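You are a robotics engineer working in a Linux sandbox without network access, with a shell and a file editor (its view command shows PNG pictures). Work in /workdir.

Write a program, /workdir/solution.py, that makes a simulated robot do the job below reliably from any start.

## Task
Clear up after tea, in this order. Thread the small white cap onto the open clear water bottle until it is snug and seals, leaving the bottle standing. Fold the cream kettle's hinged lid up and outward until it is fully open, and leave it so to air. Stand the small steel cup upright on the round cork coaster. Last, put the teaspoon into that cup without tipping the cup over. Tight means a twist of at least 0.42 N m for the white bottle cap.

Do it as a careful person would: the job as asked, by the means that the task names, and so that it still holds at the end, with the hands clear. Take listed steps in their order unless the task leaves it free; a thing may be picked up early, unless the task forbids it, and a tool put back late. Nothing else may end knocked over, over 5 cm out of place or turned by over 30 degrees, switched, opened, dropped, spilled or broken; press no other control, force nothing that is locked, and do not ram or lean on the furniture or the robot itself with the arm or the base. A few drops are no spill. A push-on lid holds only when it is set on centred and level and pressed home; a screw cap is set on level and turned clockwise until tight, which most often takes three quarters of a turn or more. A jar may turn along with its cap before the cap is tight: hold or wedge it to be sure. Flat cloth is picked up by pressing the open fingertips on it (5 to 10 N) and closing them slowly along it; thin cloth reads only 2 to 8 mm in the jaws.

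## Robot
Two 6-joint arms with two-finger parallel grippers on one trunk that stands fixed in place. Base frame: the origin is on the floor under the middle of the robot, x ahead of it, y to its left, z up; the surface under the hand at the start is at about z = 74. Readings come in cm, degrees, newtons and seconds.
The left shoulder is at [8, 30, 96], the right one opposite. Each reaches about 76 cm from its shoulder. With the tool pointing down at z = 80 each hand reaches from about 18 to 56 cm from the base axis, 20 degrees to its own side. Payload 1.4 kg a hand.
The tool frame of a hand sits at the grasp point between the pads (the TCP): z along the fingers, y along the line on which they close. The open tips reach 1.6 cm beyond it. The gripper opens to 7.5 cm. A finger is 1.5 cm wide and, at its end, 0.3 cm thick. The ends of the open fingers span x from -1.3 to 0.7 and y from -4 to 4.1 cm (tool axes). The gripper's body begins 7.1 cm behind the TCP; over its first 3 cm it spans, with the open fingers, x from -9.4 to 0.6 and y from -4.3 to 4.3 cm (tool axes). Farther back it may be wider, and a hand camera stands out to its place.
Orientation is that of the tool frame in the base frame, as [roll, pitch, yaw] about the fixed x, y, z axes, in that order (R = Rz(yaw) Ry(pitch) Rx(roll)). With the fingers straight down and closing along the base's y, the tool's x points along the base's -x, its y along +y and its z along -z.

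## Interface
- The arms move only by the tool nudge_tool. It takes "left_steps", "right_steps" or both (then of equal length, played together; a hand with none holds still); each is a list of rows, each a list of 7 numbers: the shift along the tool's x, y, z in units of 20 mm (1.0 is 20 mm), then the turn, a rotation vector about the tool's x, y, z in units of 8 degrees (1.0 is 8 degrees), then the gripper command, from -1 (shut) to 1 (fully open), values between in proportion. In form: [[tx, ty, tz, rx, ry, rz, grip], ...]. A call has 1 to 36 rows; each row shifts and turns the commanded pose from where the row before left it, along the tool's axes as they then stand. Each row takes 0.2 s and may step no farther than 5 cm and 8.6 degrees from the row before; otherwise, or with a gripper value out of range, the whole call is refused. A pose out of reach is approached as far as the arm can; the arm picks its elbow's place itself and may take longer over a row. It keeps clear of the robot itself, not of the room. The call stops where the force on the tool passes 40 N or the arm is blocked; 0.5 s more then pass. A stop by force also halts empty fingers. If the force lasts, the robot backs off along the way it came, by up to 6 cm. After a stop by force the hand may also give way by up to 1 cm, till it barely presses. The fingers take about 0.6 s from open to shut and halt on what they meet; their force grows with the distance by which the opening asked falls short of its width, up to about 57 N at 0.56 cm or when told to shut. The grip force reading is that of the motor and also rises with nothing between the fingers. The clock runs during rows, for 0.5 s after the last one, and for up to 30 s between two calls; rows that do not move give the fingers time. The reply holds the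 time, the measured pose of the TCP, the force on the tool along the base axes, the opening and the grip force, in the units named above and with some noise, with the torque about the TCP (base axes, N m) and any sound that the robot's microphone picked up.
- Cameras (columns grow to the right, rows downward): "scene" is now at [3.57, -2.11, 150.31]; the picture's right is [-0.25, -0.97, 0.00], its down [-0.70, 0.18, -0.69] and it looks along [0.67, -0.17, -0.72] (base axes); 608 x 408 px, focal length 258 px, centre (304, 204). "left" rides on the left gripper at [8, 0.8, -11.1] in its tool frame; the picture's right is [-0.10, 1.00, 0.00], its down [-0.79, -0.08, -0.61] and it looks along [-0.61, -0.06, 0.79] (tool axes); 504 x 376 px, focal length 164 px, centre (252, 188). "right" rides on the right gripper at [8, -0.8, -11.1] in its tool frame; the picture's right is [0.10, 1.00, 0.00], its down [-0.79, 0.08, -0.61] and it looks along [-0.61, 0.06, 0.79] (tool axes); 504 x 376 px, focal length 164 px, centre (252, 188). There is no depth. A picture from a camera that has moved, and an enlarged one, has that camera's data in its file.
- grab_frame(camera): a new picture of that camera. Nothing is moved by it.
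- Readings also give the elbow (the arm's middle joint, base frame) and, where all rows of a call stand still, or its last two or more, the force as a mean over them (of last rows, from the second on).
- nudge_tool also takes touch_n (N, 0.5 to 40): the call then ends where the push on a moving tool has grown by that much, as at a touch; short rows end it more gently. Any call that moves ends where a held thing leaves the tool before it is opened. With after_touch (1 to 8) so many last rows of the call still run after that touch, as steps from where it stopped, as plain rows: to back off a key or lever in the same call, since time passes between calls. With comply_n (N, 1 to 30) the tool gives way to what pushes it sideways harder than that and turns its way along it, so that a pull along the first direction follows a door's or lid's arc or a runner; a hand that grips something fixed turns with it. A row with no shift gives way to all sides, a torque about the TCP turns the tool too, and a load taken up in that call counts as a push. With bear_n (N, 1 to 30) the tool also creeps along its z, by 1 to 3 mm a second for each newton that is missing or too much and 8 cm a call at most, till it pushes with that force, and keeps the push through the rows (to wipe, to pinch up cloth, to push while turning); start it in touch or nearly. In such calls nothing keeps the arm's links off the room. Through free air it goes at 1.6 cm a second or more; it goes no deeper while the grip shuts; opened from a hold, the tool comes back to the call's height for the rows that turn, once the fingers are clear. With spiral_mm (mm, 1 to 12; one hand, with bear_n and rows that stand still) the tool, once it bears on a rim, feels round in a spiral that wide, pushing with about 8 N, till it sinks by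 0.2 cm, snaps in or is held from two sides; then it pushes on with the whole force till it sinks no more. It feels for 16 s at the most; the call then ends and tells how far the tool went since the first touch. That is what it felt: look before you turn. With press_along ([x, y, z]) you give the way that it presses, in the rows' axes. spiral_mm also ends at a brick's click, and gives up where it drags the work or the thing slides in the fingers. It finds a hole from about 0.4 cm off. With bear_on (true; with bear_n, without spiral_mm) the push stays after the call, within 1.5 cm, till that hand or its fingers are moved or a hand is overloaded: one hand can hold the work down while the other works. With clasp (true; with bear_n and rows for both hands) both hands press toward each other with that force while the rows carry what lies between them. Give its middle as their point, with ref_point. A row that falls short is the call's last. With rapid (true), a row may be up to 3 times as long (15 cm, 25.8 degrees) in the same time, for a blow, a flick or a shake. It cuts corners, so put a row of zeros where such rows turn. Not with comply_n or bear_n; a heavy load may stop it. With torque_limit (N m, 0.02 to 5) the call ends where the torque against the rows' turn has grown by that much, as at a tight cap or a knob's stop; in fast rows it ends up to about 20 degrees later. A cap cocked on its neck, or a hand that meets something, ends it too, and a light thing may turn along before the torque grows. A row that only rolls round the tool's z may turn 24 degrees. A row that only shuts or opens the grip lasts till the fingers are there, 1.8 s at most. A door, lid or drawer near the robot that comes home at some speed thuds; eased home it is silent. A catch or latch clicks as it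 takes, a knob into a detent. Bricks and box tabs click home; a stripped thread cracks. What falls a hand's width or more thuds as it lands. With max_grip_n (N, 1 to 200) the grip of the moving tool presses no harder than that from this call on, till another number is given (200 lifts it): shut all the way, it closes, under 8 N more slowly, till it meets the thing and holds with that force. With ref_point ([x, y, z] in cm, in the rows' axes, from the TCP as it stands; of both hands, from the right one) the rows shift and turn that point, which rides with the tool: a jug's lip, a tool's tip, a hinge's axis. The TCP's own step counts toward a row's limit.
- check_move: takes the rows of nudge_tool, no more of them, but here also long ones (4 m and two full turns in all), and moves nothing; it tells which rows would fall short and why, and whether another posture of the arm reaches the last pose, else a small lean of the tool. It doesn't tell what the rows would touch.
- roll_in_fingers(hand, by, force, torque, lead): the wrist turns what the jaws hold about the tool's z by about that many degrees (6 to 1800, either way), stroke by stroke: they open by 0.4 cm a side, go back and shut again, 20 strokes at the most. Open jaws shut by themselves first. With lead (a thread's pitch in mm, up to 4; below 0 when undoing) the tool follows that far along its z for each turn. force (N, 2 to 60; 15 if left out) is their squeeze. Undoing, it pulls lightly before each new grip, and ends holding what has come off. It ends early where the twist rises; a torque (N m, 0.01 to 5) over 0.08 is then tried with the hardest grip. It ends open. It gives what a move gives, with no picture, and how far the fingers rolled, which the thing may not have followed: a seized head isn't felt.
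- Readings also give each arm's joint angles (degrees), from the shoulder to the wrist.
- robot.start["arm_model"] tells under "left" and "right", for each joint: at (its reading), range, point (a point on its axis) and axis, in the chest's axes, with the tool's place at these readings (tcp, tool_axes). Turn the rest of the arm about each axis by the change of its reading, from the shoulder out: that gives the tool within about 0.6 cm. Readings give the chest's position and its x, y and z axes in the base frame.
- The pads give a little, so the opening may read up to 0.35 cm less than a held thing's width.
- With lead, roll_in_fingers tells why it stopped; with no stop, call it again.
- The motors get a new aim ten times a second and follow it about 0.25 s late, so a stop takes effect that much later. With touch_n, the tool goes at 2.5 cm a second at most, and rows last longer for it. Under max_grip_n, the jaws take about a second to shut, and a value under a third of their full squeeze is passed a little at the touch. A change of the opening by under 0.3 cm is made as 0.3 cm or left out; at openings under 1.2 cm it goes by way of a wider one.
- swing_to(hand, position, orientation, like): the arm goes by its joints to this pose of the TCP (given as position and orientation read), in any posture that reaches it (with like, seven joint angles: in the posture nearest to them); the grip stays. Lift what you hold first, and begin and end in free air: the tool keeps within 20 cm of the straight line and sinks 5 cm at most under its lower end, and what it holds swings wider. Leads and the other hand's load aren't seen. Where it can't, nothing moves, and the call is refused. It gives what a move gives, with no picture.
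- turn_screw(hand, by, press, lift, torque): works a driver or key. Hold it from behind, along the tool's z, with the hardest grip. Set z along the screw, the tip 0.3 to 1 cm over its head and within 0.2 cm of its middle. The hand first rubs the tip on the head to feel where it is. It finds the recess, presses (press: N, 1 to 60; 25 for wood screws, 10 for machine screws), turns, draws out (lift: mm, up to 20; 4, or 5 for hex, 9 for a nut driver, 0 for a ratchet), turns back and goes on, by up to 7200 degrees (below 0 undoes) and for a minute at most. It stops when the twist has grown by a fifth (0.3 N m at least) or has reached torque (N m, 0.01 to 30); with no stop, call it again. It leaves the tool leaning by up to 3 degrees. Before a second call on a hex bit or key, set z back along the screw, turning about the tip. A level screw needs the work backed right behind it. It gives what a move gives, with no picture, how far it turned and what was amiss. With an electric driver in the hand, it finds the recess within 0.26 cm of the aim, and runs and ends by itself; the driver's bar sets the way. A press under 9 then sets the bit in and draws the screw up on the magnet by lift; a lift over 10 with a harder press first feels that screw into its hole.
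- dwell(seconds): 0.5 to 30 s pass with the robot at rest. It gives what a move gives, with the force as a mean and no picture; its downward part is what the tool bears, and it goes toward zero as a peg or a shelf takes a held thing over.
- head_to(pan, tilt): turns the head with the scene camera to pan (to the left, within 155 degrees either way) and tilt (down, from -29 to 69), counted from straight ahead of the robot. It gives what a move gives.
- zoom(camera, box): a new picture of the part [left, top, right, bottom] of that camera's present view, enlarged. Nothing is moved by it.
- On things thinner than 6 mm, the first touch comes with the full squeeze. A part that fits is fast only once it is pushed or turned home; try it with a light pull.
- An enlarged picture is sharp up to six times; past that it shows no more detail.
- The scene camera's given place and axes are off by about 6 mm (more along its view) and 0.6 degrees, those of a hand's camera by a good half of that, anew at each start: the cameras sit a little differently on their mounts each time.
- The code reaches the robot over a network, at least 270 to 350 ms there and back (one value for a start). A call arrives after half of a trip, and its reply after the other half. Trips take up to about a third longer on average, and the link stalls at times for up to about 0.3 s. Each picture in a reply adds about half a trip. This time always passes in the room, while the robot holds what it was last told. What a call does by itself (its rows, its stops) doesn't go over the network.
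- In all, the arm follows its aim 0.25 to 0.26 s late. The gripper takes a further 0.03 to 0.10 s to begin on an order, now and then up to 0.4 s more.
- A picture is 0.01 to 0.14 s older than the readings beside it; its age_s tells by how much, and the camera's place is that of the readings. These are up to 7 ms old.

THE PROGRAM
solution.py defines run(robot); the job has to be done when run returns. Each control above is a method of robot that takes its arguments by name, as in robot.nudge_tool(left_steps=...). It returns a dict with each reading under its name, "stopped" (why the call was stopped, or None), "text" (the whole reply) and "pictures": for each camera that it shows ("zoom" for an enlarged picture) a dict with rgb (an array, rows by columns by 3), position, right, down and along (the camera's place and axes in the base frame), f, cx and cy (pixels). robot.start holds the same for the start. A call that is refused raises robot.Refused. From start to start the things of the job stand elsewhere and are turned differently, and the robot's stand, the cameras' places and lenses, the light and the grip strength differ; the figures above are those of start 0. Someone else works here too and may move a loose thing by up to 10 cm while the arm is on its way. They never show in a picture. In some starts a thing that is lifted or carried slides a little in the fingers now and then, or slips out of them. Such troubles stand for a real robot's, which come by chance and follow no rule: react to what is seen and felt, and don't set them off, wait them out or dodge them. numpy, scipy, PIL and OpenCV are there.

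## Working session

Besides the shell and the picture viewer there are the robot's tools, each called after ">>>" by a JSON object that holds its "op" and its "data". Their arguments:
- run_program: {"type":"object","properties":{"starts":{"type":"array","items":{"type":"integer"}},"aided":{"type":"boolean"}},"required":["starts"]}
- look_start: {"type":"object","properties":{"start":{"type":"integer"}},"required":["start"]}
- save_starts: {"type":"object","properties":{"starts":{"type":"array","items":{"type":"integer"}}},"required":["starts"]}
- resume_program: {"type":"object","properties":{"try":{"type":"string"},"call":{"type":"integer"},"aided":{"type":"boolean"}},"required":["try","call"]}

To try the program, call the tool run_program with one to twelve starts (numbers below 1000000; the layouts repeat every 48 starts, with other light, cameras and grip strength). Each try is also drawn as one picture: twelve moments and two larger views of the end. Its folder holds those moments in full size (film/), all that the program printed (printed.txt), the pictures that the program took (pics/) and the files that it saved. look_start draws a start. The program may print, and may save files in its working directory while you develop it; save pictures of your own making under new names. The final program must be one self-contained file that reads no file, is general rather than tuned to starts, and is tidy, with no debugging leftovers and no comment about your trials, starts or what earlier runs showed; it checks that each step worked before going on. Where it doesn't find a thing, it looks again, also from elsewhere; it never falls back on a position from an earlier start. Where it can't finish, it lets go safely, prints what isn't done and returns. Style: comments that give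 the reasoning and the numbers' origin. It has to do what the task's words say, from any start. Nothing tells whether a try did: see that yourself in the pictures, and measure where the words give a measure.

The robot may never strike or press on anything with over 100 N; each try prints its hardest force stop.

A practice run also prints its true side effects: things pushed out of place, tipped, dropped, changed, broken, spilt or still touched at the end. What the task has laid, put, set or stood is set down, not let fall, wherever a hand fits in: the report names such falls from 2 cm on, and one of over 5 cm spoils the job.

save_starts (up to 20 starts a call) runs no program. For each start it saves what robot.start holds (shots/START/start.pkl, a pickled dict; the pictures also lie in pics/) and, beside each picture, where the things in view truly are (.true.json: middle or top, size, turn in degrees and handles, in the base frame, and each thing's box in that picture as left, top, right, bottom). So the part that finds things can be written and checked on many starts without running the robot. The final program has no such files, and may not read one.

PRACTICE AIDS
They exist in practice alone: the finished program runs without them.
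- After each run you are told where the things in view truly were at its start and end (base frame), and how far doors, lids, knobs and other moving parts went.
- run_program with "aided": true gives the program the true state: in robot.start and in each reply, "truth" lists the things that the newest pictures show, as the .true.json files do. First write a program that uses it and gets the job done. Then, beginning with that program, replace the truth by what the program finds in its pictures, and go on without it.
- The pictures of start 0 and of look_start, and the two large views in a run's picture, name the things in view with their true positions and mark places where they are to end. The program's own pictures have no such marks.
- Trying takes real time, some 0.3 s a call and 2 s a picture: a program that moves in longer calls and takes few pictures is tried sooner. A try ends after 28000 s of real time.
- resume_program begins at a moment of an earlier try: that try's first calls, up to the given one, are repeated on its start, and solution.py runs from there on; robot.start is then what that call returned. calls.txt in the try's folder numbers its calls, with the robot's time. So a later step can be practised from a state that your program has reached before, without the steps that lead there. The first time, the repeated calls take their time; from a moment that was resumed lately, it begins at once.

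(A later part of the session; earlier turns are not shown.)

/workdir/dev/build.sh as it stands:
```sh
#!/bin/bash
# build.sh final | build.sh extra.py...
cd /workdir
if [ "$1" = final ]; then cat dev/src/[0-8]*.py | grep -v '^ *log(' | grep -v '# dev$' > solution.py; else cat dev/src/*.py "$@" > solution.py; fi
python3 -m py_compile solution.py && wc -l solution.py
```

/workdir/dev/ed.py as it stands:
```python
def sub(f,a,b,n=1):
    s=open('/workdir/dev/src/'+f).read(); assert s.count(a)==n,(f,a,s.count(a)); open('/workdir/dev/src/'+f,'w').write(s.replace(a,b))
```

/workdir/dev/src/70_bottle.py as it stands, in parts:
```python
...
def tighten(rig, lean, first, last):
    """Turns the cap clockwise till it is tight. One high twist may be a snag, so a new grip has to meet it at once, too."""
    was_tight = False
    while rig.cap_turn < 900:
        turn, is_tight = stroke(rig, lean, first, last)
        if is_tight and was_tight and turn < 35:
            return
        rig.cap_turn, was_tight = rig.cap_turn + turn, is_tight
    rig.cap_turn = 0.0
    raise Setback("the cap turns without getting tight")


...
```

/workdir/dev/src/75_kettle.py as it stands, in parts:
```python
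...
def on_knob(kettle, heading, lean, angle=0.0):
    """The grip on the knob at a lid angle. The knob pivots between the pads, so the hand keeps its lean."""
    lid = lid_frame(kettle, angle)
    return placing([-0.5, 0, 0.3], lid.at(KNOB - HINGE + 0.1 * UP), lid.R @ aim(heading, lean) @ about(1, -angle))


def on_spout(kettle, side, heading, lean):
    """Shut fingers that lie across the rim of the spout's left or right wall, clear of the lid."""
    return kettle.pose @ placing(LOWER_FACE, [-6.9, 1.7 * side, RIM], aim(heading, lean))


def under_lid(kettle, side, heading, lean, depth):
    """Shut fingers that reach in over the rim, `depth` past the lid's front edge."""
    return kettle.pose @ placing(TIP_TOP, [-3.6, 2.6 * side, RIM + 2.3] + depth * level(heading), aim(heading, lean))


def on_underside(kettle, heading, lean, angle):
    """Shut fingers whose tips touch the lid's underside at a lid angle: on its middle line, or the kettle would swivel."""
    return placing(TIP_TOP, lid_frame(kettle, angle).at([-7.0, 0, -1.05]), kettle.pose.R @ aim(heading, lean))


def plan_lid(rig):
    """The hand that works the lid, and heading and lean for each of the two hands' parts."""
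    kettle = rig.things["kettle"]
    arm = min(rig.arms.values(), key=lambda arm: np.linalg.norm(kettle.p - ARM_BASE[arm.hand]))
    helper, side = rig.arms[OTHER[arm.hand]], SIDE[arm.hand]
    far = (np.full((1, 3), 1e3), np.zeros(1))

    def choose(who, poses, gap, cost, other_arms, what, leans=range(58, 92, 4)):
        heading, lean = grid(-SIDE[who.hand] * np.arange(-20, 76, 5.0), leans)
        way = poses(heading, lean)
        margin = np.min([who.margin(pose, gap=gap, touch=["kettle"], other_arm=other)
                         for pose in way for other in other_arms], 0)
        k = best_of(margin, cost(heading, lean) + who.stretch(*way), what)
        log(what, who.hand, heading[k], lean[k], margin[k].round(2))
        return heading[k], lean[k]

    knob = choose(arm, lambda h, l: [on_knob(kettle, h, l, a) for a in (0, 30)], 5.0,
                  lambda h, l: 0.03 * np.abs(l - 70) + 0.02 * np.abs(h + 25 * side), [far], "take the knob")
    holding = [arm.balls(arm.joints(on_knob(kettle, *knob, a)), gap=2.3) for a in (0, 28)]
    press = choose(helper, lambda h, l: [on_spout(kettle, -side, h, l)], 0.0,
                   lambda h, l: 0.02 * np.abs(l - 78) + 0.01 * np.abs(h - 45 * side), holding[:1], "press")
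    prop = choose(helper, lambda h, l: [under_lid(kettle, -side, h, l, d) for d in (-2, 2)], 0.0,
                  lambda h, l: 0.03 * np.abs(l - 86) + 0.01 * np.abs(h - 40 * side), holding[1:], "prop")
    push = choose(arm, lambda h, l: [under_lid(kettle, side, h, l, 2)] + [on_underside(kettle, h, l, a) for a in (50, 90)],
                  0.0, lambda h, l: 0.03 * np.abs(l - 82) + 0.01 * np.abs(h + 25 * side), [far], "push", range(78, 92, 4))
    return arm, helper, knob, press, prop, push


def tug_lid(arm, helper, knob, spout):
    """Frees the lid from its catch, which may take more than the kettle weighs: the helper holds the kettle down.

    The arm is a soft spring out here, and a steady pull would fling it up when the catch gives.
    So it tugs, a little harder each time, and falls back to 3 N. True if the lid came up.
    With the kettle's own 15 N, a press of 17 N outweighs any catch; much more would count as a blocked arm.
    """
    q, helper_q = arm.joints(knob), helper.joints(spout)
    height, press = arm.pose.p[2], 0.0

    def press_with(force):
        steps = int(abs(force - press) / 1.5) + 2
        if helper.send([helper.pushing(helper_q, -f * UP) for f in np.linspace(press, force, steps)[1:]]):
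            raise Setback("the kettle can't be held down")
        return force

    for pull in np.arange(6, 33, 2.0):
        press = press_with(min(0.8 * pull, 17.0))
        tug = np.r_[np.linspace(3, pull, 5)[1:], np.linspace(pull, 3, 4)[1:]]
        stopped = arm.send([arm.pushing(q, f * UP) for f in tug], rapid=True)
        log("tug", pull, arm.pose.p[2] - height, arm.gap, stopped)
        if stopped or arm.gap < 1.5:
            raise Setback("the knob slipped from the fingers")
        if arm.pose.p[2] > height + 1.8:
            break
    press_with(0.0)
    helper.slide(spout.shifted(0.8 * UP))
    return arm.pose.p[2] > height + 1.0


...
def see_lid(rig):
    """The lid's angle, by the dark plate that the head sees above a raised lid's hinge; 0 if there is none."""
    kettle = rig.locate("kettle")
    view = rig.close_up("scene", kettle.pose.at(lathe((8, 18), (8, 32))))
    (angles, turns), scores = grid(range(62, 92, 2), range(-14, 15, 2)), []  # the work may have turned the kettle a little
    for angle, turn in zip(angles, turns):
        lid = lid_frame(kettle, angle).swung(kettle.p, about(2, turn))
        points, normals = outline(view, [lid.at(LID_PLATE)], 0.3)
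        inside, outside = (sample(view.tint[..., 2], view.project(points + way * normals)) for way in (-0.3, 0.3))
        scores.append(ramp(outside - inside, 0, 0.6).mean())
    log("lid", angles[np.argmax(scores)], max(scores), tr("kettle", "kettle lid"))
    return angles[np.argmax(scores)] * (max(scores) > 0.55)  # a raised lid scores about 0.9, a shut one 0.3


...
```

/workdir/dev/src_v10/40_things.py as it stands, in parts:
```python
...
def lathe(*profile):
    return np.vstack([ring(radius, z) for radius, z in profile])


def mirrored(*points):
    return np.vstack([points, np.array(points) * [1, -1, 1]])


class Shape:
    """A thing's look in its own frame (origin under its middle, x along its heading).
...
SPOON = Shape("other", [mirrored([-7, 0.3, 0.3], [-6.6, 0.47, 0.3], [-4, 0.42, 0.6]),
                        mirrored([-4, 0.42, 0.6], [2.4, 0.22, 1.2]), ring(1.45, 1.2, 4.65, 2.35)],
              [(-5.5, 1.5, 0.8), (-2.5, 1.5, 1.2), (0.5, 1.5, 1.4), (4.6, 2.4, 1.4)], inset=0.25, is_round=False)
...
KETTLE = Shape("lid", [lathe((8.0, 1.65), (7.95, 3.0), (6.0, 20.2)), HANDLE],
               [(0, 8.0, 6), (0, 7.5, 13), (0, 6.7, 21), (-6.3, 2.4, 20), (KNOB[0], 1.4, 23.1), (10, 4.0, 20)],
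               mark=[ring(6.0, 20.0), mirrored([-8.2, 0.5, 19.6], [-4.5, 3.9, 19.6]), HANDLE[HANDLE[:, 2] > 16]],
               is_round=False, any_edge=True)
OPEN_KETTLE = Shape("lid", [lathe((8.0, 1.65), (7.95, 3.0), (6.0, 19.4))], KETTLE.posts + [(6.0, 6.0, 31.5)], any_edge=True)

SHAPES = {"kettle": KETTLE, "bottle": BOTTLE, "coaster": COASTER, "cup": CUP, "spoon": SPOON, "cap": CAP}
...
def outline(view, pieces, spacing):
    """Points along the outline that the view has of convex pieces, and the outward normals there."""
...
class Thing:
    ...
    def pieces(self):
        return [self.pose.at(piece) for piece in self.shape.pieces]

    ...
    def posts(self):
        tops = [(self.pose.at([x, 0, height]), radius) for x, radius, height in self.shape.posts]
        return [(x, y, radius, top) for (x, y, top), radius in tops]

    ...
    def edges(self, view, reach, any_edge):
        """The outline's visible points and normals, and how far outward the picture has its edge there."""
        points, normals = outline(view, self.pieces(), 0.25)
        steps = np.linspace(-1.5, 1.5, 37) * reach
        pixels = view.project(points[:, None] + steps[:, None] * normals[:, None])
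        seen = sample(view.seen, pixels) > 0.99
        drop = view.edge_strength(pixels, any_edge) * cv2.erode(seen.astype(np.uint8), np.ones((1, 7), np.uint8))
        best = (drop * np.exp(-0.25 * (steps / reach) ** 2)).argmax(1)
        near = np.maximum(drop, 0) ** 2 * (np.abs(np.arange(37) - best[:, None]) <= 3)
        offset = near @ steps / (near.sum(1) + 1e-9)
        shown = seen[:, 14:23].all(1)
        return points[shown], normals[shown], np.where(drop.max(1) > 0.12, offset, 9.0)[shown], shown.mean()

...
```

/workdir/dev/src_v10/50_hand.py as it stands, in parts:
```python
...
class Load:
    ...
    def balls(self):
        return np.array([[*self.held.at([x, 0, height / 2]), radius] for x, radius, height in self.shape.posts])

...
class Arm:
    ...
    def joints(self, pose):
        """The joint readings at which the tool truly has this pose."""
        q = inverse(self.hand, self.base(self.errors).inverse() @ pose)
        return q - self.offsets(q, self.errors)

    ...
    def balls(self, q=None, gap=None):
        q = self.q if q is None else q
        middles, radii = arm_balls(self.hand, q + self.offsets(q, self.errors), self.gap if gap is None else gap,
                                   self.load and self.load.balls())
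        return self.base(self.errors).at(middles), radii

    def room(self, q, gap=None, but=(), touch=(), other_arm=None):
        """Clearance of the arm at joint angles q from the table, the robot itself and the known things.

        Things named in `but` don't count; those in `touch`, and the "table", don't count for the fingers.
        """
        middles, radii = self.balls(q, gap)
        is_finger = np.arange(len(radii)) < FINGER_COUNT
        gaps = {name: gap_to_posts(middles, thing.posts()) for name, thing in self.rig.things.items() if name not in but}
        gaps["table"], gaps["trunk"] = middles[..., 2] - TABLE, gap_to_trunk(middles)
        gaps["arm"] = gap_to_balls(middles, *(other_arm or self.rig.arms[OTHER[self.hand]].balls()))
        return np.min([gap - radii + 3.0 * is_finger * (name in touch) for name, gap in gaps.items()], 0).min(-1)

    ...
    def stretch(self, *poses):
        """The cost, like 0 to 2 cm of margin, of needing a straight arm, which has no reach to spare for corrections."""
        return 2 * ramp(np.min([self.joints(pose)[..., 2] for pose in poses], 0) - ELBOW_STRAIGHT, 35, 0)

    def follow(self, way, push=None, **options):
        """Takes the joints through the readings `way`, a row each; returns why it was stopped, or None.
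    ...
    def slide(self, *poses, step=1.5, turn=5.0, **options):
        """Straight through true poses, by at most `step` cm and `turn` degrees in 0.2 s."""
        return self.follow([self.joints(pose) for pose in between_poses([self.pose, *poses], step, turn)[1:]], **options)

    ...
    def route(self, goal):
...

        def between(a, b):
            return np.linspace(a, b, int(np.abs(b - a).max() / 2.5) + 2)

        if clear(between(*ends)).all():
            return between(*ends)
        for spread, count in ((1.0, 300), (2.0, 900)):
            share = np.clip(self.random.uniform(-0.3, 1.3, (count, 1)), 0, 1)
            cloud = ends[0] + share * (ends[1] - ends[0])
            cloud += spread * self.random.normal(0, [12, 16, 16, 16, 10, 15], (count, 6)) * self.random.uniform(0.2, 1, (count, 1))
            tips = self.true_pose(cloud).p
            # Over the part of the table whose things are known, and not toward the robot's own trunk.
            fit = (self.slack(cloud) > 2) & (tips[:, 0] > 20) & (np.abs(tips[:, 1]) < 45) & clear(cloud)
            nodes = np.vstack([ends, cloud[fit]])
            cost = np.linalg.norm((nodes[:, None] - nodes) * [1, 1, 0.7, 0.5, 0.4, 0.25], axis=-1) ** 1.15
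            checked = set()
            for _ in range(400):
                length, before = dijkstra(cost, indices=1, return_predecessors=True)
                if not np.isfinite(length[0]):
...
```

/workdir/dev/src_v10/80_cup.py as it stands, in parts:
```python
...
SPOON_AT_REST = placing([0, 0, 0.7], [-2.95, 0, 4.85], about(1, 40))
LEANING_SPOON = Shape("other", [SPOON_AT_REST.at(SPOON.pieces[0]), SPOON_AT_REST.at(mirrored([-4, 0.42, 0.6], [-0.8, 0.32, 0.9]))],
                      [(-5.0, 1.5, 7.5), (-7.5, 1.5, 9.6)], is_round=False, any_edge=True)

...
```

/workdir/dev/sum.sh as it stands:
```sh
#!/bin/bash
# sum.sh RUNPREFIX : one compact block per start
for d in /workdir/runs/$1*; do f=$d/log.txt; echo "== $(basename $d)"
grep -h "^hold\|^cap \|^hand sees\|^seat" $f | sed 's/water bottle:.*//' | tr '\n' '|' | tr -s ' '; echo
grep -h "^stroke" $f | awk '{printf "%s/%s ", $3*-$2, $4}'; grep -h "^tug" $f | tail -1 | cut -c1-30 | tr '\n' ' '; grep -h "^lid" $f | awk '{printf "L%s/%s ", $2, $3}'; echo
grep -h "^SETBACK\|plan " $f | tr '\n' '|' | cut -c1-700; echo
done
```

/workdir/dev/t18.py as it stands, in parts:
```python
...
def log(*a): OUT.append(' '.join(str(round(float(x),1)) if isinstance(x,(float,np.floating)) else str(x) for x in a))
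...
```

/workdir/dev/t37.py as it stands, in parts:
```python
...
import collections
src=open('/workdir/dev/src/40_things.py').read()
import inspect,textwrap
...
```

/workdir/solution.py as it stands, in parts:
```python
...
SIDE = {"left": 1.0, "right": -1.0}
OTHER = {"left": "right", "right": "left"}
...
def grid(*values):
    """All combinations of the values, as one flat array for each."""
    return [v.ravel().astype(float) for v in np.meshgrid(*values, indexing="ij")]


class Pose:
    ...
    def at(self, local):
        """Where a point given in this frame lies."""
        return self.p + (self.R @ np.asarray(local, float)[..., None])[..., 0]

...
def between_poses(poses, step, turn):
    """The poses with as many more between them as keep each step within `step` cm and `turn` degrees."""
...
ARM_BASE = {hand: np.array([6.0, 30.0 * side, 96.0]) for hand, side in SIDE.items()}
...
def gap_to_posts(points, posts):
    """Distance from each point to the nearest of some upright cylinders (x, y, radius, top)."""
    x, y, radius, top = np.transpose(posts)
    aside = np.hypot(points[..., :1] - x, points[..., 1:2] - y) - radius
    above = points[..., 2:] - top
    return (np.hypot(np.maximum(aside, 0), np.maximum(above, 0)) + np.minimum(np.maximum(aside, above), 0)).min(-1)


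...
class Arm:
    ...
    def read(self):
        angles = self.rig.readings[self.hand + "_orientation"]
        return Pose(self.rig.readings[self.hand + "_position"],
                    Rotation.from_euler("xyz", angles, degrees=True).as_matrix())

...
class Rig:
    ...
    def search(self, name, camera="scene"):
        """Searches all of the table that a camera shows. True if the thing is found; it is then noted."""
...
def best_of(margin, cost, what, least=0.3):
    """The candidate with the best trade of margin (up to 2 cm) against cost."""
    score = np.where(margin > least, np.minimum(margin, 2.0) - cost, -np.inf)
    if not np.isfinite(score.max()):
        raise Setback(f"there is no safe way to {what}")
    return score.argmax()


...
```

```bash
cd /workdir && python3 - <<'E'
exec(open('dev/ed.py').read())
sub('40_things.py','''        points, normals = outline(view, self.pieces(), 0.25)
        steps''','''        points, normals = outline(view, self.pieces(), 0.25)
        if not len(points):  # it lies behind the camera
            return points, normals, np.zeros(0), 0.0
        steps''')
E
time python3 dev/t48.py 2>&1 | grep -v "Resource\|Traceback\|File\|ignored"; dev/build.sh final; awk 'length>120{print FILENAME":"FNR": "length}' solution.py; python3 -m pyflakes solution.py; python3 -m pycodestyle --max-line-length=120 solution.py | head; python3 -m pylint --version
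```

```text
958
1752 solution.py
solution.py:447: 124
solution.py:686: 121
solution.py:697: 121
solution.py:750: 121
solution.py:823: 131
solution.py:1367: 124
solution.py:1442: 123
solution.py:1468: 123
solution.py:1469: 122
solution.py:1532: 123
solution.py:1627: 131
real	2m16.978s
user	2m13.112s
sys	0m4.585s
python3.13: No module named pyflakes
python3.13: No module named pycodestyle
python3.13: No module named pylint
```

```bash
cd /workdir && python3 - <<'E'
exec(open('dev/ed.py').read())
sub('40_things.py','''OPEN_KETTLE = Shape("lid", [lathe((8.0, 1.65), (7.95, 3.0), (6.0, 19.4))], KETTLE.posts + [(6.0, 6.0, 31.5)], any_edge=True)''',
'''OPEN_KETTLE = Shape("lid", [lathe((8.0, 1.65), (7.95, 3.0), (6.0, 19.4))], KETTLE.posts + [(6.0, 6.0, 31.5)],
                    any_edge=True)''')
sub('50_hand.py','''        gaps = {name: gap_to_posts(middles, thing.posts()) for name, thing in self.rig.things.items() if name not in but}
''','''        gaps = {name: gap_to_posts(middles, thing.posts())
                for name, thing in self.rig.things.items() if name not in but}
''')
sub('50_hand.py','''        """The cost, like 0 to 2 cm of margin, of needing a straight arm, which has no reach to spare for corrections."""''',
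'''        """The cost, like 0 to 2 cm of margin, of a nearly straight arm, which has no reach left for corrections."""''')
sub('50_hand.py','''        return self.follow([self.joints(pose) for pose in between_poses([self.pose, *poses], step, turn)[1:]], **options)''',
'''        path = between_poses([self.pose, *poses], step, turn)
        return self.follow([self.joints(pose) for pose in path[1:]], **options)''')
sub('50_hand.py','''            cloud = ends[0] + share * (ends[1] - ends[0])
            cloud += spread * self.random.normal(0, [12, 16, 16, 16, 10, 15], (count, 6)) * self.random.uniform(0.2, 1, (count, 1))
''','''            scatter = self.random.normal(0, [12, 16, 16, 16, 10, 15], (count, 6))
            cloud = ends[0] + share * (ends[1] - ends[0]) + spread * scatter * self.random.uniform(0.2, 1, (count, 1))
''')
sub('70_bottle.py','''    """Turns the cap clockwise till it is tight. One high twist may be a snag, so a new grip has to meet it at once, too."""''',
'''    """Turns the cap clockwise till it is tight. One high twist may be a snag, so the next grip has to meet it, too."""''')
sub('75_kettle.py','''    """Shut fingers whose tips touch the lid's underside at a lid angle: on its middle line, or the kettle would swivel."""''',
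'''    """Shut fingertips on the lid's underside at a lid angle; off its middle line, they would swivel the kettle."""''')
sub('75_kettle.py','''    push = choose(arm, lambda h, l: [under_lid(kettle, side, h, l, 2)] + [on_underside(kettle, h, l, a) for a in (50, 90)],
                  0.0, lambda h, l: 0.03 * np.abs(l - 82) + 0.01 * np.abs(h + 25 * side), [far], "push", range(78, 92, 4))
''','''    push = choose(arm, lambda h, l: [under_lid(kettle, side, h, l, 2)] + [on_underside(kettle, h, l, a) for a in (50, 90)],
                  0.0, lambda h, l: 0.03 * np.abs(l - 82) + 0.01 * np.abs(h + 25 * side), [far], "push", range(78, 92, 4))
''')
E
python3 - <<'E'
import re
s=open('/workdir/dev/src/75_kettle.py').read()
a=s.index('def plan_lid'); b=s.index('def tug_lid')
new='''def plan_lid(rig):
    """The hand that works the lid, its helper, and a heading and lean for each of their four parts."""
    kettle = rig.things["kettle"]
    arm = min(rig.arms.values(), key=lambda arm: np.linalg.norm(kettle.p - ARM_BASE[arm.hand]))
    helper, side = rig.arms[OTHER[arm.hand]], SIDE[arm.hand]
    far = (np.full((1, 3), 1e3), np.zeros(1))  # stands for another arm that is out of the way

    def choose(who, what, poses, gap, other_arm, liked, costs, least_lean=58):
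        """The best heading (counted toward the hand's inner side) and lean; `costs` are per degree from `liked`."""
        inward, lean = grid(range(-20, 76, 5), range(least_lean, 92, 4))
        heading = -SIDE[who.hand] * inward
        way = poses(heading, lean)
        margin = np.min([who.margin(pose, gap=gap, touch=["kettle"], other_arm=other_arm) for pose in way], 0)
        k = best_of(margin, np.abs(np.column_stack([inward, lean]) - liked) @ costs + who.stretch(*way), what)
        log(what, who.hand, heading[k], lean[k], margin[k].round(2))
        return heading[k], lean[k]

    def lifting(*how):
        return [on_knob(kettle, *how, angle) for angle in (0, 30)]

    def pressing(*how):
        return [on_spout(kettle, -side, *how)]

    def propping(*how):
        return [under_lid(kettle, -side, *how, depth) for depth in (-2, 2)]

    def pushing(*how):
        return [under_lid(kettle, side, *how, 2)] + [on_underside(kettle, *how, angle) for angle in (50, 90)]

    knob = choose(arm, "take the knob", lifting, 5.0, far, (25, 70), (0.02, 0.03))
    shut, raised = (arm.balls(arm.joints(on_knob(kettle, *knob, angle)), gap=2.3) for angle in (0, 28))
    press = choose(helper, "hold the kettle down", pressing, 0.0, shut, (45, 78), (0.01, 0.02))
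    prop = choose(helper, "prop the lid", propping, 0.0, raised, (40, 86), (0.01, 0.03))
    push = choose(arm, "push the lid up", pushing, 0.0, far, (25, 82), (0.01, 0.03), least_lean=78)
    return arm, helper, knob, press, prop, push


'''
open('/workdir/dev/src/75_kettle.py','w').write(s[:a]+new+s[b:])
E
python3 - <<'E'
import os; os.chdir('/workdir')
exec(open('dev/ed.py').read())
sub('75_kettle.py','''    (angles, turns), scores = grid(range(62, 92, 2), range(-14, 15, 2)), []  # the work may have turned the kettle a little
''','''    angles, turns = grid(range(62, 92, 2), range(-14, 15, 2))  # the work may have turned the kettle a little
    scores = []
''')
sub('80_cup.py','''LEANING_SPOON = Shape("other", [SPOON_AT_REST.at(SPOON.pieces[0]), SPOON_AT_REST.at(mirrored([-4, 0.42, 0.6], [-0.8, 0.32, 0.9]))],
                      [(-5.0, 1.5, 7.5), (-7.5, 1.5, 9.6)], is_round=False, any_edge=True)''',
'''SPOON_HANDLE = [SPOON.pieces[0], mirrored([-4, 0.42, 0.6], [-0.8, 0.32, 0.9])]
LEANING_SPOON = Shape("other", [SPOON_AT_REST.at(piece) for piece in SPOON_HANDLE],
                      [(-5.0, 1.5, 7.5), (-7.5, 1.5, 9.6)], is_round=False, any_edge=True)''')
# uniform blank lines between the parts
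import glob
for f in sorted(glob.glob('dev/src/[0-8]*.py')):
    s=open(f).read().strip('\n')+'\n'
    lead='' if '00_' in f else '\n' if '65_' in f else '\n\n'
    open(f,'w').write(lead+s)
E
cat > dev/lint.py <<'E'
import ast,re,collections
src=open('/workdir/solution.py').read(); t=ast.parse(src)
names=collections.Counter(n.id for n in ast.walk(t) if isinstance(n,ast.Name) and isinstance(n.ctx,ast.Load))
attrs=collections.Counter(n.attr for n in ast.walk(t) if isinstance(n,ast.Attribute) and isinstance(n.ctx,ast.Load))
for n in t.body:
    if isinstance(n,(ast.FunctionDef,ast.ClassDef)) and not names[n.name]: print('unused',n.name)
    if isinstance(n,ast.Assign):
        for x in ast.walk(n):
            if isinstance(x,ast.Name) and isinstance(x.ctx,ast.Store) and not names[x.id]: print('unused const',x.id)
    if isinstance(n,(ast.Import,ast.ImportFrom)):
        for a in n.names:
            if not names[a.asname or a.name]: print('unused import',a.name)
    if isinstance(n,ast.ClassDef):
        for m in n.body:
            if isinstance(m,ast.FunctionDef) and not m.name.startswith('__') and not attrs[m.name]: print('unused method',m.name)
for x in ast.walk(t):
    if isinstance(x,ast.Attribute) and isinstance(x.ctx,ast.Store) and not attrs[x.attr]: print('unused attr',x.attr)
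for f in ast.walk(t):
    if isinstance(f,ast.FunctionDef):
        loads={n.id for n in ast.walk(f) if isinstance(n,ast.Name) and isinstance(n.ctx,ast.Load)}
        for n in ast.walk(f):
            if isinstance(n,ast.Name) and isinstance(n.ctx,ast.Store) and n.id not in loads and n.id!='_': print('unused local',f.name,n.id)
        for a in f.args.args:
            if a.arg not in loads: print('unused arg',f.name,a.arg)
import builtins
stores={n.id for n in ast.walk(t) if isinstance(n,ast.Name) and isinstance(n.ctx,ast.Store)}|{n.name for n in ast.walk(t) if isinstance(n,(ast.FunctionDef,ast.ClassDef,ast.ExceptHandler))}|{n.arg for n in ast.walk(t) if isinstance(n,ast.arg)}|{a.asname or a.name for n in ast.walk(t) if isinstance(n,(ast.Import,ast.ImportFrom)) for a in n.names}
print('undefined',[n for n in names if n not in stores and not hasattr(builtins,n)])
for i,l in enumerate(src.split('\n'),1):
    if len(l)>120 or l!=l.rstrip(): print('line',i,len(l))
if re.search(r'\n{4,}',src): print('too many blanks')
E
dev/build.sh final; python3 dev/lint.py; python3 dev/t18.py | cut -c1-110 | head -8
```

```text
1766 solution.py
undefined []
0 hold 94.0 85.0 11.4 0.9 -0.7 cap [   0.   20.    0. -100.] | lid ['3.3', '0.9', '2.1', '2.0'] | right -60.0 
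1 hold 22.0 79.0 10.0 1.6 -1.1 cap [ 60.   0.  85. -40.] | lid ['3.3', '0.9', '2.5', '2.0'] | right -30.0 0.0 
2 hold 54.0 91.0 12.7 0.9 -0.3 cap [-30.  40.  20. -75.] | lid ['3.3', '0.9', '1.9', '2.0'] | right -15.0 0.0 
3 hold 78.0 85.0 11.4 1.2 -0.8 cap [  50.    5.  -40. -145.] | lid ['3.3', '0.8', '2.2', '2.2'] | right -30.0 
4 hold 38.0 79.0 10.0 1.6 -1.1 cap [-40.   0. 100. -25.] | lid ['3.3', '0.9', '2.5', '2.0'] | left 30.0 0.0 1.
5 hold 30.0 79.0 10.0 1.2 -1.2 cap [  0.   0.  85. -40.] | lid ['3.3', '0.9', '2.5', '2.0'] | right 0.0 0.0 1.
6 hold 62.0 91.0 12.7 1.5 -0.8 cap [-10.  25.  35. -90.] | lid ['2.9', '0.7', '2.1', '1.7'] | right -45.0 0.0 
7 hold 46.0 91.0 12.7 1.5 -0.8 cap [-30.  15.  30. -95.] | lid ['3.3', '0.9', '2.5', '2.0'] | right 60.0 0.0 1
```

```bash
cd /workdir && dev/build.sh final && python3 dev/lint.py && cp solution.py dev/final_v10.py && dev/build.sh
```

```text
1766 solution.py
undefined []
1836 solution.py
```

>>> {"op": "run_program", "data": {"starts": [96,98,104,106,108,114]}}

```text
start 96: the program ran to its end; ended at 594 s after 381 calls; force stops 0; side effects: none; picture: runs/049_start96/film.png
truly, at the start (base frame, cm): water bottle middle [45.2, 2.3, 82.9], turned 82.0 degrees; kettle lid middle [65.2, -9.9, 93.9], turned to -0.0 degrees (shut 0.0, open 82.0); steel cup middle [46.9, -33.3, 76.6], turned 36.0 degrees; coaster middle [47.6, -8.7, 74.3], turned 169.0 degrees; teaspoon middle [36.5, -13.0, 74.7], turned 81.0 degrees; white bottle cap middle [54.9, 16.0, 74.8], turned -180.0 degrees; wipe pack lid middle [69.5, 36.5, 79.0], turned to -0.0 degrees (shut 0.0, open 150.0); wet wipe pack middle [69.5, 36.5, 76.6], turned 112.0 degrees; battery middle [55.5, -56.0, 74.5], turned 90.0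 degrees; battery middle [58.0, -56.0, 74.5], turned -100.0 degrees; kettle switch middle [70.4, -19.7, 76.2], turned to -0.0 degrees (shut 0.0, open 14.0); kettle middle [68.0, -10.0, 83.8], turned 0.0 degrees; drying cloth middle [72.9, -42.2, 74.1], its own corners [[83.5, -26.3, 74.2], [57.9, -31.3, 74.5], [62.7, -57.2, 74.1], [88.2, -52.1, 74.3]], 100% lying open; used battery box middle [53.0, -65.5, 76.2], turned -180.0 degrees
truly, at the end (base frame, cm): water bottle middle [45.5, 2.4, 82.9], turned 81.0 degrees; kettle lid middle [70.1, -9.9, 99.6], turned to 81.8 degrees (shut 0.0, open 82.0); steel cup middle [47.6, -8.8, 77.2], turned 35.0 degrees; coaster middle [47.6, -8.7, 74.3], turned 169.0 degrees; teaspoon middle [50.7, -8.3, 79.5], turned 178.0 degrees; white bottle cap middle [45.5, 2.4, 91.3], turned 36.0 degrees; battery middle [55.5, -56.0, 74.5], turned 90.0 degrees; battery middle [58.0, -56.0, 74.5], turned -100.0 degrees; used battery box middle [53.0, -65.5, 76.2], turned -180.0 degrees
truly, parts that move: kettle lid turns from 0 (shut) to 82 (open) degrees: -0 at the start, -0 to 82 on the way, 81.8 at the end; wipe pack lid turns from 0 (shut) to 150 (open) degrees: -0 at the start, -0 to -0 on the way, -0 at the end; kettle switch turns from 0 (shut) to 14 (open) degrees: -0 at the start, -0 to -0 on the way, 0 at the end
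All is done.

start 98: the program ran to its end; ended at 488 s after 322 calls; force stops 0; side effects: none; picture: runs/049_start98/film.png
truly, at the start (base frame, cm): water bottle middle [56.1, 4.3, 82.9], turned -26.0 degrees; kettle lid middle [65.7, -9.9, 93.9], turned to -0.0 degrees (shut 0.0, open 82.0); steel cup middle [52.6, -29.0, 76.6], turned -64.0 degrees; coaster middle [46.6, -14.1, 74.3], turned 19.0 degrees; teaspoon middle [33.0, -13.7, 74.7], turned 62.0 degrees; white bottle cap middle [55.4, 16.0, 74.8], turned -180.0 degrees; kettle switch middle [70.9, -19.7, 76.2], turned to -0.0 degrees (shut 0.0, open 14.0); kettle middle [68.5, -10.0, 83.8], turned 0.0 degrees; battery middle [60.5, -56.0, 74.5], turned 90.0 degrees; wipe pack lid middle [74.5, 36.5, 79.0], turned to -0.0 degrees (shut 0.0, open 150.0); wet wipe pack middle [74.5, 36.5, 76.6], turned 112.0 degrees; battery middle [63.0, -56.0, 74.5], turned -100.0 degrees; used battery box middle [58.0, -65.5, 76.2], turned -180.0 degrees; drying cloth middle [77.9, -42.2, 74.1], its own corners [[88.5, -26.3, 74.2], [62.9, -31.3, 74.5], [67.7, -57.2, 74.1], [93.2, -52.1, 74.3]], 100% lying open
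truly, at the end (base frame, cm): water bottle middle [56.0, 4.1, 82.9], turned -27.0 degrees; kettle lid middle [70.7, -10.0, 99.6], turned to 81.9 degrees (shut 0.0, open 82.0); steel cup middle [46.3, -14.2, 77.2], turned -65.0 degrees; coaster middle [46.6, -14.1, 74.3], turned 19.0 degrees; teaspoon middle [47.9, -16.7, 79.5], turned 117.0 degrees; white bottle cap middle [56.0, 4.1, 91.3], turned 103.0 degrees; battery middle [60.5, -56.0, 74.5], turned 90.0 degrees
truly, parts that move: kettle lid turns from 0 (shut) to 82 (open) degrees: -0 at the start, -0 to 82 on the way, 81.9 at the end; kettle switch turns from 0 (shut) to 14 (open) degrees: -0 at the start, -0 to -0 on the way, 0 at the end; wipe pack lid turns from 0 (shut) to 150 (open) degrees: -0 at the start, -0 to -0 on the way, -0 at the end
All is done.

start 104: the program ran to its end; ended at 519 s after 324 calls; force stops 0; side effects: none; picture: runs/049_start104/film.png
truly, at the start (base frame, cm): water bottle middle [58.5, 13.4, 82.9], turned -94.0 degrees; kettle lid middle [61.3, -1.1, 93.9], turned to -0.0 degrees (shut 0.0, open 82.0); steel cup middle [55.0, -20.7, 76.6], turned -31.0 degrees; coaster middle [44.4, -5.8, 74.3], turned -70.0 degrees; teaspoon middle [34.1, -2.9, 74.7], turned 82.0 degrees; white bottle cap middle [51.0, 24.8, 74.8], turned -180.0 degrees; battery middle [60.5, -51.0, 74.5], turned 90.0 degrees; battery middle [63.0, -51.0, 74.5], turned -100.0 degrees; kettle switch middle [66.5, -10.9, 76.2], turned to -0.0 degrees (shut 0.0, open 14.0); used battery box middle [58.0, -60.5, 76.2], turned -180.0 degrees; wipe pack lid middle [74.5, 41.5, 79.0], turned to -0.0 degrees (shut 0.0, open 150.0); kettle middle [64.1, -1.2, 83.8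], turned 0.0 degrees; wet wipe pack middle [74.5, 41.5, 76.6], turned 112.0 degrees; drying cloth middle [77.9, -37.2, 74.1], its own corners [[88.5, -21.3, 74.2], [62.9, -26.3, 74.5], [67.7, -52.2, 74.1], [93.2, -47.1, 74.3]], 100% lying open
truly, at the end (base frame, cm): water bottle middle [58.6, 13.4, 82.9], turned -94.0 degrees; kettle lid middle [66.3, -1.4, 99.6], turned to 81.9 degrees (shut 0.0, open 82.0); steel cup middle [43.9, -6.0, 77.2], turned -32.0 degrees; coaster middle [44.4, -5.8, 74.3], turned -70.0 degrees; teaspoon middle [43.9, -8.9, 79.4], turned 89.0 degrees; white bottle cap middle [58.6, 13.4, 91.3], turned 128.0 degrees; battery middle [60.5, -51.0, 74.5], turned 90.0 degrees; used battery box middle [58.0, -60.5, 76.2], turned -180.0 degrees; battery middle [63.0, -51.0, 74.5], turned -100.0 degrees
truly, parts that move: kettle lid turns from 0 (shut) to 82 (open) degrees: -0 at the start, -0 to 82 on the way, 81.9 at the end; kettle switch turns from 0 (shut) to 14 (open) degrees: -0 at the start, -0 to -0 on the way, 0 at the end; wipe pack lid turns from 0 (shut) to 150 (open) degrees: -0 at the start, -0 to -0 on the way, -0 at the end
All is done.

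start 106: the program ran to its end; ended at 490 s after 318 calls; force stops 0; side effects: none; picture: runs/049_start106/film.png
truly, at the start (base frame, cm): water bottle middle [60.2, 11.4, 82.9], turned 142.0 degrees; kettle lid middle [66.5, -4.9, 93.9], turned to -0.0 degrees (shut 0.0, open 82.0); steel cup middle [42.1, -20.8, 76.6], turned 76.0 degrees; coaster middle [50.5, -4.1, 74.3], turned -23.0 degrees; teaspoon middle [29.0, 2.5, 74.7], turned 52.0 degrees; white bottle cap middle [56.2, 21.0, 74.8], turned -180.0 degrees; battery middle [60.5, -51.0, 74.5], turned 90.0 degrees; battery middle [63.0, -51.0, 74.5], turned -100.0 degrees; kettle switch middle [71.7, -14.7, 76.2], turned to -0.0 degrees (shut 0.0, open 14.0); used battery box middle [58.0, -60.5, 76.2], turned -180.0 degrees; wipe pack lid middle [74.5, 41.5, 79.0], turned to -0.0 degrees (shut 0.0, open 150.0); wet wipe pack middle [74.5, 41.5, 76.6], turned 112.0 degrees; kettle middle [69.3, -5.0, 83.8], turned 0.0 degrees; drying cloth middle [77.9, -37.2, 74.1], its own corners [[88.5, -21.3, 74.2], [62.9, -26.3, 74.5], [67.7, -52.2, 74.1], [93.2, -47.1, 74.3]], 100% lying open
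truly, at the end (base frame, cm): water bottle middle [60.5, 11.3, 82.9], turned 143.0 degrees; kettle lid middle [71.6, -4.9, 99.6], turned to 81.7 degrees (shut 0.0, open 82.0); steel cup middle [50.1, -3.5, 77.2], turned 77.0 degrees; coaster middle [50.5, -4.1, 74.3], turned -23.0 degrees; teaspoon middle [50.1, -6.4, 79.4], turned 88.0 degrees; battery middle [60.5, -51.0, 74.5], turned 90.0 degrees; white bottle cap middle [60.5, 11.3, 91.3], turned 151.0 degrees; used battery box middle [58.0, -60.5, 76.2], turned -180.0 degrees; battery middle [63.0, -51.0, 74.5], turned -100.0 degrees
truly, parts that move: kettle lid turns from 0 (shut) to 82 (open) degrees: -0 at the start, -0 to 82 on the way, 81.7 at the end; kettle switch turns from 0 (shut) to 14 (open) degrees: -0 at the start, -0 to -0 on the way, 0 at the end; wipe pack lid turns from 0 (shut) to 150 (open) degrees: -0 at the start, -0 to -0 on the way, -0 at the end
All is done.

start 108: the program ran to its end; ended at 520 s after 337 calls; force stops 0; side effects: none; picture: runs/049_start108/film.png
truly, at the start (base frame, cm): water bottle middle [62.4, 18.3, 82.9], turned -105.0 degrees; kettle lid middle [67.7, 0.1, 93.9], turned to -0.0 degrees (shut 0.0, open 82.0); steel cup middle [52.4, -16.5, 76.6], turned 57.0 degrees; coaster middle [51.4, 3.8, 74.3], turned 146.0 degrees; teaspoon middle [37.0, 1.1, 74.7], turned -101.0 degrees; white bottle cap middle [57.4, 26.0, 74.8], turned -180.0 degrees; battery middle [55.5, -46.0, 74.5], turned 90.0 degrees; used battery box middle [53.0, -55.5, 76.2], turned -180.0 degrees; wipe pack lid middle [69.5, 46.5, 79.0], turned to -0.0 degrees (shut 0.0, open 150.0); drying cloth middle [72.9, -32.2, 74.1], its own corners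 [[83.5, -16.3, 74.2], [57.9, -21.3, 74.5], [62.7, -47.2, 74.1], [88.2, -42.1, 74.3]], 100% lying open; wet wipe pack middle [69.5, 46.5, 76.6], turned 112.0 degrees; kettle switch middle [72.9, -9.7, 76.2], turned to -0.0 degrees (shut 0.0, open 14.0); kettle middle [70.5, 0.0, 83.8], turned 0.0 degrees
truly, at the end (base frame, cm): water bottle middle [62.2, 18.6, 82.9], turned -110.0 degrees; kettle lid middle [72.8, 0.3, 99.6], turned to 81.8 degrees (shut 0.0, open 82.0); steel cup middle [51.4, 4.0, 77.2], turned 57.0 degrees; coaster middle [51.4, 3.8, 74.3], turned 146.0 degrees; teaspoon middle [51.9, 6.9, 79.4], turned -105.0 degrees; battery middle [55.5, -46.0, 74.5], turned 90.0 degrees; used battery box middle [53.0, -55.5, 76.2], turned -180.0 degrees; battery middle [58.0, -46.0, 74.5], turned -100.0 degrees; white bottle cap middle [62.2, 18.6, 91.3], turned 161.0 degrees
truly, parts that move: kettle lid turns from 0 (shut) to 82 (open) degrees: -0 at the start, -0 to 82 on the way, 81.8 at the end; wipe pack lid turns from 0 (shut) to 150 (open) degrees: -0 at the start, -0 to -0 on the way, -0 at the end; kettle switch turns from 0 (shut) to 14 (open) degrees: -0 at the start, -0 to -0 on the way, 0 at the end
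All is done.

start 114: the program ran to its end; ended at 599 s after 369 calls; force stops 0; side effects: none; picture: runs/049_start114/film.png
truly, at the start (base frame, cm): water bottle middle [54.4, 11.1, 82.9], turned -65.0 degrees; kettle lid middle [72.6, -9.9, 93.9], turned to -0.0 degrees (shut 0.0, open 82.0); steel cup middle [57.0, -30.0, 76.6], turned -120.0 degrees; coaster middle [54.2, -13.9, 74.3], turned 81.0 degrees; teaspoon middle [37.7, -5.7, 74.7], turned 166.0 degrees; white bottle cap middle [62.3, 16.0, 74.8], turned -180.0 degrees; battery middle [60.5, -56.0, 74.5], turned 90.0 degrees; wipe pack lid middle [74.5, 36.5, 79.0], turned to -0.0 degrees (shut 0.0, open 150.0); wet wipe pack middle [74.5, 36.5, 76.6], turned 112.0 degrees; battery middle [63.0, -56.0, 74.5], turned -100.0 degrees; kettle middle [75.4, -10.0, 83.8], turned 0.0 degrees; kettle switch middle [77.8, -19.7, 76.2], turned to -0.0 degrees (shut 0.0, open 14.0); used battery box middle [58.0, -65.5, 76.2], turned -180.0 degrees; drying cloth middle [77.9, -42.2, 74.1], its own corners [[88.5, -26.3, 74.2], [62.9, -31.3, 74.5], [67.7, -57.2, 74.1], [93.2, -52.1, 74.3]], 100% lying open
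truly, at the end (base frame, cm): water bottle middle [55.2, 12.1, 82.9], turned -80.0 degrees; kettle lid middle [77.9, -10.6, 99.6], turned to 81.9 degrees (shut 0.0, open 82.0); steel cup middle [54.0, -13.8, 77.2], turned -119.0 degrees; coaster middle [54.2, -13.9, 74.3], turned 81.0 degrees; teaspoon middle [56.4, -15.3, 79.4], turned 149.0 degrees; white bottle cap middle [55.2, 12.1, 91.3], turned -175.0 degrees; battery middle [60.5, -56.0, 74.5], turned 90.0 degrees
truly, parts that move: kettle lid turns from 0 (shut) to 82 (open) degrees: -0 at the start, -0 to 82 on the way, 81.9 at the end; wipe pack lid turns from 0 (shut) to 150 (open) degrees: -0 at the start, -0 to -0 on the way, -0 at the end; kettle switch turns from 0 (shut) to 14 (open) degrees: -0 at the start, -0 to -0 on the way, 0 at the end
Setback: the left hand was held up on its way.
All is done.
```

```bash
cd /workdir && dev/sum.sh 049; n=$(grep -n "SETBACK" runs/049_start114/log.txt | head -1 | cut -d: -f1); sed -n "$((n-22)),$((n+12))p" runs/049_start114/log.txt | cut -c1-210
```

```text
== 049_start104
hold 14.0 91.0 12.7 1.34 0.72 cap [-60. 40. -20. -70.]|hand sees bottle [-0.14 -0.22 0.56] [ 0.22 -0.98 0. ] 0.84 0.81 |seat 60 [-0.15 0.1 -0.88]|hold the kettle down left -55.0 82.0 0.89|
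48.81/0.08 48.56/0.08 48.49/0.08 49.82/0.05 48.97/0.1 49.07/0.1 48.67/0.12 49.08/0.07 43.59/0.74 5.45/0.86 tug 18.0 3.61 2.23 None L88.0/0.17 L88.0/0.17 L80.0/0.89 L80.0/0.89 L80.0/0.9 
cup plan right -30.0 0.0 -1.0 0.0 2.65|spoon plan left 180.0 0.0 90.0 2.07|

== 049_start106
hold 38.0 91.0 12.7 1.21 0.24 cap [-50. 40. 5. -60.]|hand sees bottle [-0.85 -0.17 0.37] [ 0.41 -0.66 0. ] 0.81 0.77 |seat 60 [-0. -0. -0.7]|hold the kettle down left -55.0 82.0 0.89|
64.33/0.09 64.76/0.1 63.99/0.09 64.77/0.11 64.12/0.08 64.29/0.12 41.71/0.73 5.82/0.84 tug 18.0 3.95 2.21 None L88.0/0.31 L88.0/0.3 L84.0/0.81 L84.0/0.81 L82.0/0.8 
cup plan right -75.0 0.0 -1.0 0.0 2.2|spoon plan left 180.0 0.0 90.0 2.42|

== 049_start108
hold 46.0 91.0 12.7 0.89 0.39 cap [-60. 40. 10. -50.]|hand sees bottle [-0.63 0.18 0.34] [ 0.25 -0.4 0. ] 0.82 0.83 |seat 480 [ 0.73 -0.22 0.33]|seat 60 [-0.15 0.09 -0.67]|hold the kettle down right 55.0 82.0 0.89|
59.57/0.09 59.4/0.09 59.62/0.13 59.91/0.02 59.37/0.11 59.55/0.04 59.25/0.28 16.45/0.76 5.49/0.8 tug 24.0 4.09 2.21 None L74.0/0.32 L74.0/0.32 L82.0/0.91 L82.0/0.91 L82.0/0.91 
cup plan right -75.0 0.0 -1.0 0.0 2.53|spoon plan right 180.0 0.0 -105.0 3.04|

== 049_start114
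hold 102.0 91.0 12.7 1.33 0.31 cap [-80. 45. 30. -90.]|hand sees bottle [-0.22 0.44 0.36] [0.15 0.27 0. ] 0.39 0.66 |seat 180 [-0.53 0.31 -1.28]|hold the kettle down left -50.0 86.0 0.71|hold the kettle down left -50.0 86.0 0.71|
119.36/0.03 119.18/0.09 118.97/0.1 84.99/0.74 6.27/0.8 tug 14.0 1.96 2.2 None L62.0/0.34 L62.0/0.34 L62.0/0.31 L62.0/0.32 L82.0/0.89 L82.0/0.88 L82.0/0.89 
SETBACK the left hand was held up on its way|cup plan right -60.0 0.0 -1.0 0.0 2.85|spoon plan right 180.0 0.0 150.0 3.1|

== 049_start96
hold 94.0 85.0 11.4 0.95 -0.6 cap [ 0. 30. 5. -100.]|hand sees bottle [0.16 0.3 0.3 ] [-1.25 0.13 -0. ] 0.74 0.8 |seat 60 [ 0.01 -0.03 -1.28]|hold the kettle down left -65.0 82.0 0.87|
105/0.01 104.55/0.09 104.83/0.09 104.62/0.04 105.02/0.08 104.56/0.08 104.13/0.08 104.23/0.05 21.61/0.79 5.19/0.78 tug 22.0 3.33 2.2 None L76.0/0.31 L76.0/0.31 L82.0/0.89 L82.0/0.89 L80.0/0.87 
cup plan right -60.0 0.0 -1.0 0.0 2.16|spoon plan left 180.0 25.0 -180.0 2.54|

== 049_start98
hold 38.0 91.0 12.7 1.21 -0.01 cap [-30. 40. 5. -70.]|hand sees bottle [-0.28 -0.11 0.39] [ 0.02 -0.76 0. ] 0.83 0.84 |seat 480 [ 0.86 -0.1 0.24]|seat 120 [ 0.14 0.13 -0.75]|hold the kettle down left -45.0 86.0 0.84|
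74.35/0.07 74.22/0.08 73.64/0.09 74.86/0.14 75.3/0.07 72.36/0.73 5.55/0.78 tug 18.0 3.15 2.18 None L88.0/0.3 L88.0/0.3 L82.0/0.88 L82.0/0.88 L82.0/0.9 
cup plan right -15.0 0.0 -1.0 0.0 2.85|spoon plan right 0.0 0.0 120.0 3.05|

  #226 367.7 r n=7 [71.36 -9.79 96.52] F [7.6, 2.3, -0.6] T [-0.07, 0.13, -0.02] g 2.2 57.1 {'rapid': True} 
tug 12.0 0.18 2.2 None
  #227 368.9 l n=2 [64.92 -8.34 93.05] F [-0.3, 0.7, 9.6] T [-0.14, 0.0, 0.01] g 0.0 44.4  
  #228 371.2 r n=7 [71.34 -9.72 96.5 ] F [-4.7, -1.6, -4.5] T [0.2, -0.18, 0.05] g 2.2 56.8 {'rapid': True} 
tug 14.0 0.16 2.2 None
  #229 372.5 l n=2 [64.88 -8.35 92.96] F [6.0, -1.7, 11.6] T [-0.08, 0.06, -0.07] g 0.0 44.0  
  #230 374.7 r n=7 [71.28 -9.74 96.52] F [-0.3, -0.3, -4.0] T [0.11, -0.21, 0.0] g 2.2 57.1 {'rapid': True} 
tug 16.0 0.18 2.2 None
  #231 376.0 l n=2 [64.85 -8.41 92.82] F [3.9, -0.8, 12.8] T [-0.07, 0.01, -0.03] g 0.0 44.1  
  #232 378.3 r n=7 [71.27 -9.71 96.49] F [7.0, 1.8, -0.3] T [0.01, 0.04, 0.04] g 2.2 57.1 {'rapid': True} 
tug 18.0 0.15 2.2 None
  #233 379.5 l n=2 [64.73 -8.4  92.46] F [5.8, -2.6, 14.9] T [-0.08, 0.01, -0.14] g 0.0 44.1  
  #234 381.8 r n=7 [71.31 -9.78 96.53] F [2.0, 0.9, -3.0] T [0.02, -0.14, -0.02] g 2.2 57.3 {'rapid': True} 
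tug 20.0 0.19 2.2 None
  #235 383.0 l n=1 [64.69 -8.38 92.4 ] F [0.7, 0.6, 16.2] T [-0.15, -0.14, -0.02] g 0.0 43.7  
  #236 385.3 r n=7 [ 72.33 -10.19 100.38] F [5.5, 2.9, -0.9] T [-0.16, -0.14, -0.2] g 2.16 56.9 {'rapid': True} 
tug 22.0 4.04 2.16 None
  #237 388.6 l n=12 [64.42 -8.98 94.35] F [-9.5, 5.1, 2.2] T [-0.01, -0.07, 0.01] g 0.0 44.2  
  #238 389.8 l n=2 [64.53 -9.01 94.6 ] F [-8.4, 4.0, 1.6] T [-0.02, -0.09, 0.02] g 0.0 44.1  
  #239 391.9 r n=6 [ 73.87 -10.32 100.47] F [-5.9, -0.6, -1.1] T [-0.75, -0.31, 0.2] g 2.18 57.5  
  #240 393.5 l n=4 [64.84 -5.92 93.71] F [6.9, -4.3, -1.6] T [0.01, 0.02, -0.04] g 0.0 43.7  
  #242 395.9 l n=0 [64.73 -5.92 93.46] F [-2.0, 1.5, -1.1] T [0.01, 0.02, 0.0] g 0.0 43.7 {'hand': 'left', 'position': [63.87, -6.75, 96.52], 'orientation': [-134.7, 88.4, -178.0], 'like': [28.9, 50.8, 0.0, 79.
SETBACK the left hand was held up on its way
spot kettle scene [72.91 -9.91 74.  ] 0.79 0.43 
spot bottle scene [55.52 12.61 74.  ] 1.0 0.38 
spot coaster scene [ 54.53 -13.59  74.  ] 0.95 1.0 
spot cup scene [ 57.44 -29.84  74.  ] 0.82 0.71 
spot spoon scene [37.74 -5.45 74.  ] 0.98 1.0 
  #249 401.5 l n=1 [64.74 -5.92 93.5 ] F [-1.7, 0.5, -0.1] T [-0.03, 0.02, -0.01] g 0.0 44.2  
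  #250 402.8 l n=1 [64.71 -5.93 93.46] F [-2.7, 1.9, -0.4] T [-0.03, -0.05, 0.03] g 2.39 0.1  
  #251 405.2 l n=8 [59.61 -1.11 93.8 ] F [4.8, -3.6, -1.9] T [0.03, 0.11, 0.05] g 2.39 0.0  
  #252 406.3 r n=1 [ 73.9  -10.18 100.35] F [-5.8, -0.3, 0.5] T [-0.06, -0.1, 0.0] g 2.18 57.4  
  #253 407.6 r n=1 [ 73.86 -10.18 100.26] F [-1.1, 0.7, -0.1] T [-0.04, -0.08, -0.05] g 4.59 0.0  
  #254 409.8 r n=7 [ 67.77 -13.12 101.3 ] F [7.9, 1.6, -0.2] T [0.03, 0.1, -0.06] g 4.59 0.0  
  #255 415.9 l n=26 [26.93 38.12 97.05] F [0.5, 1.0, -2.1] T [0.0, -0.04, -0.03] g 2.39 0.2  
```

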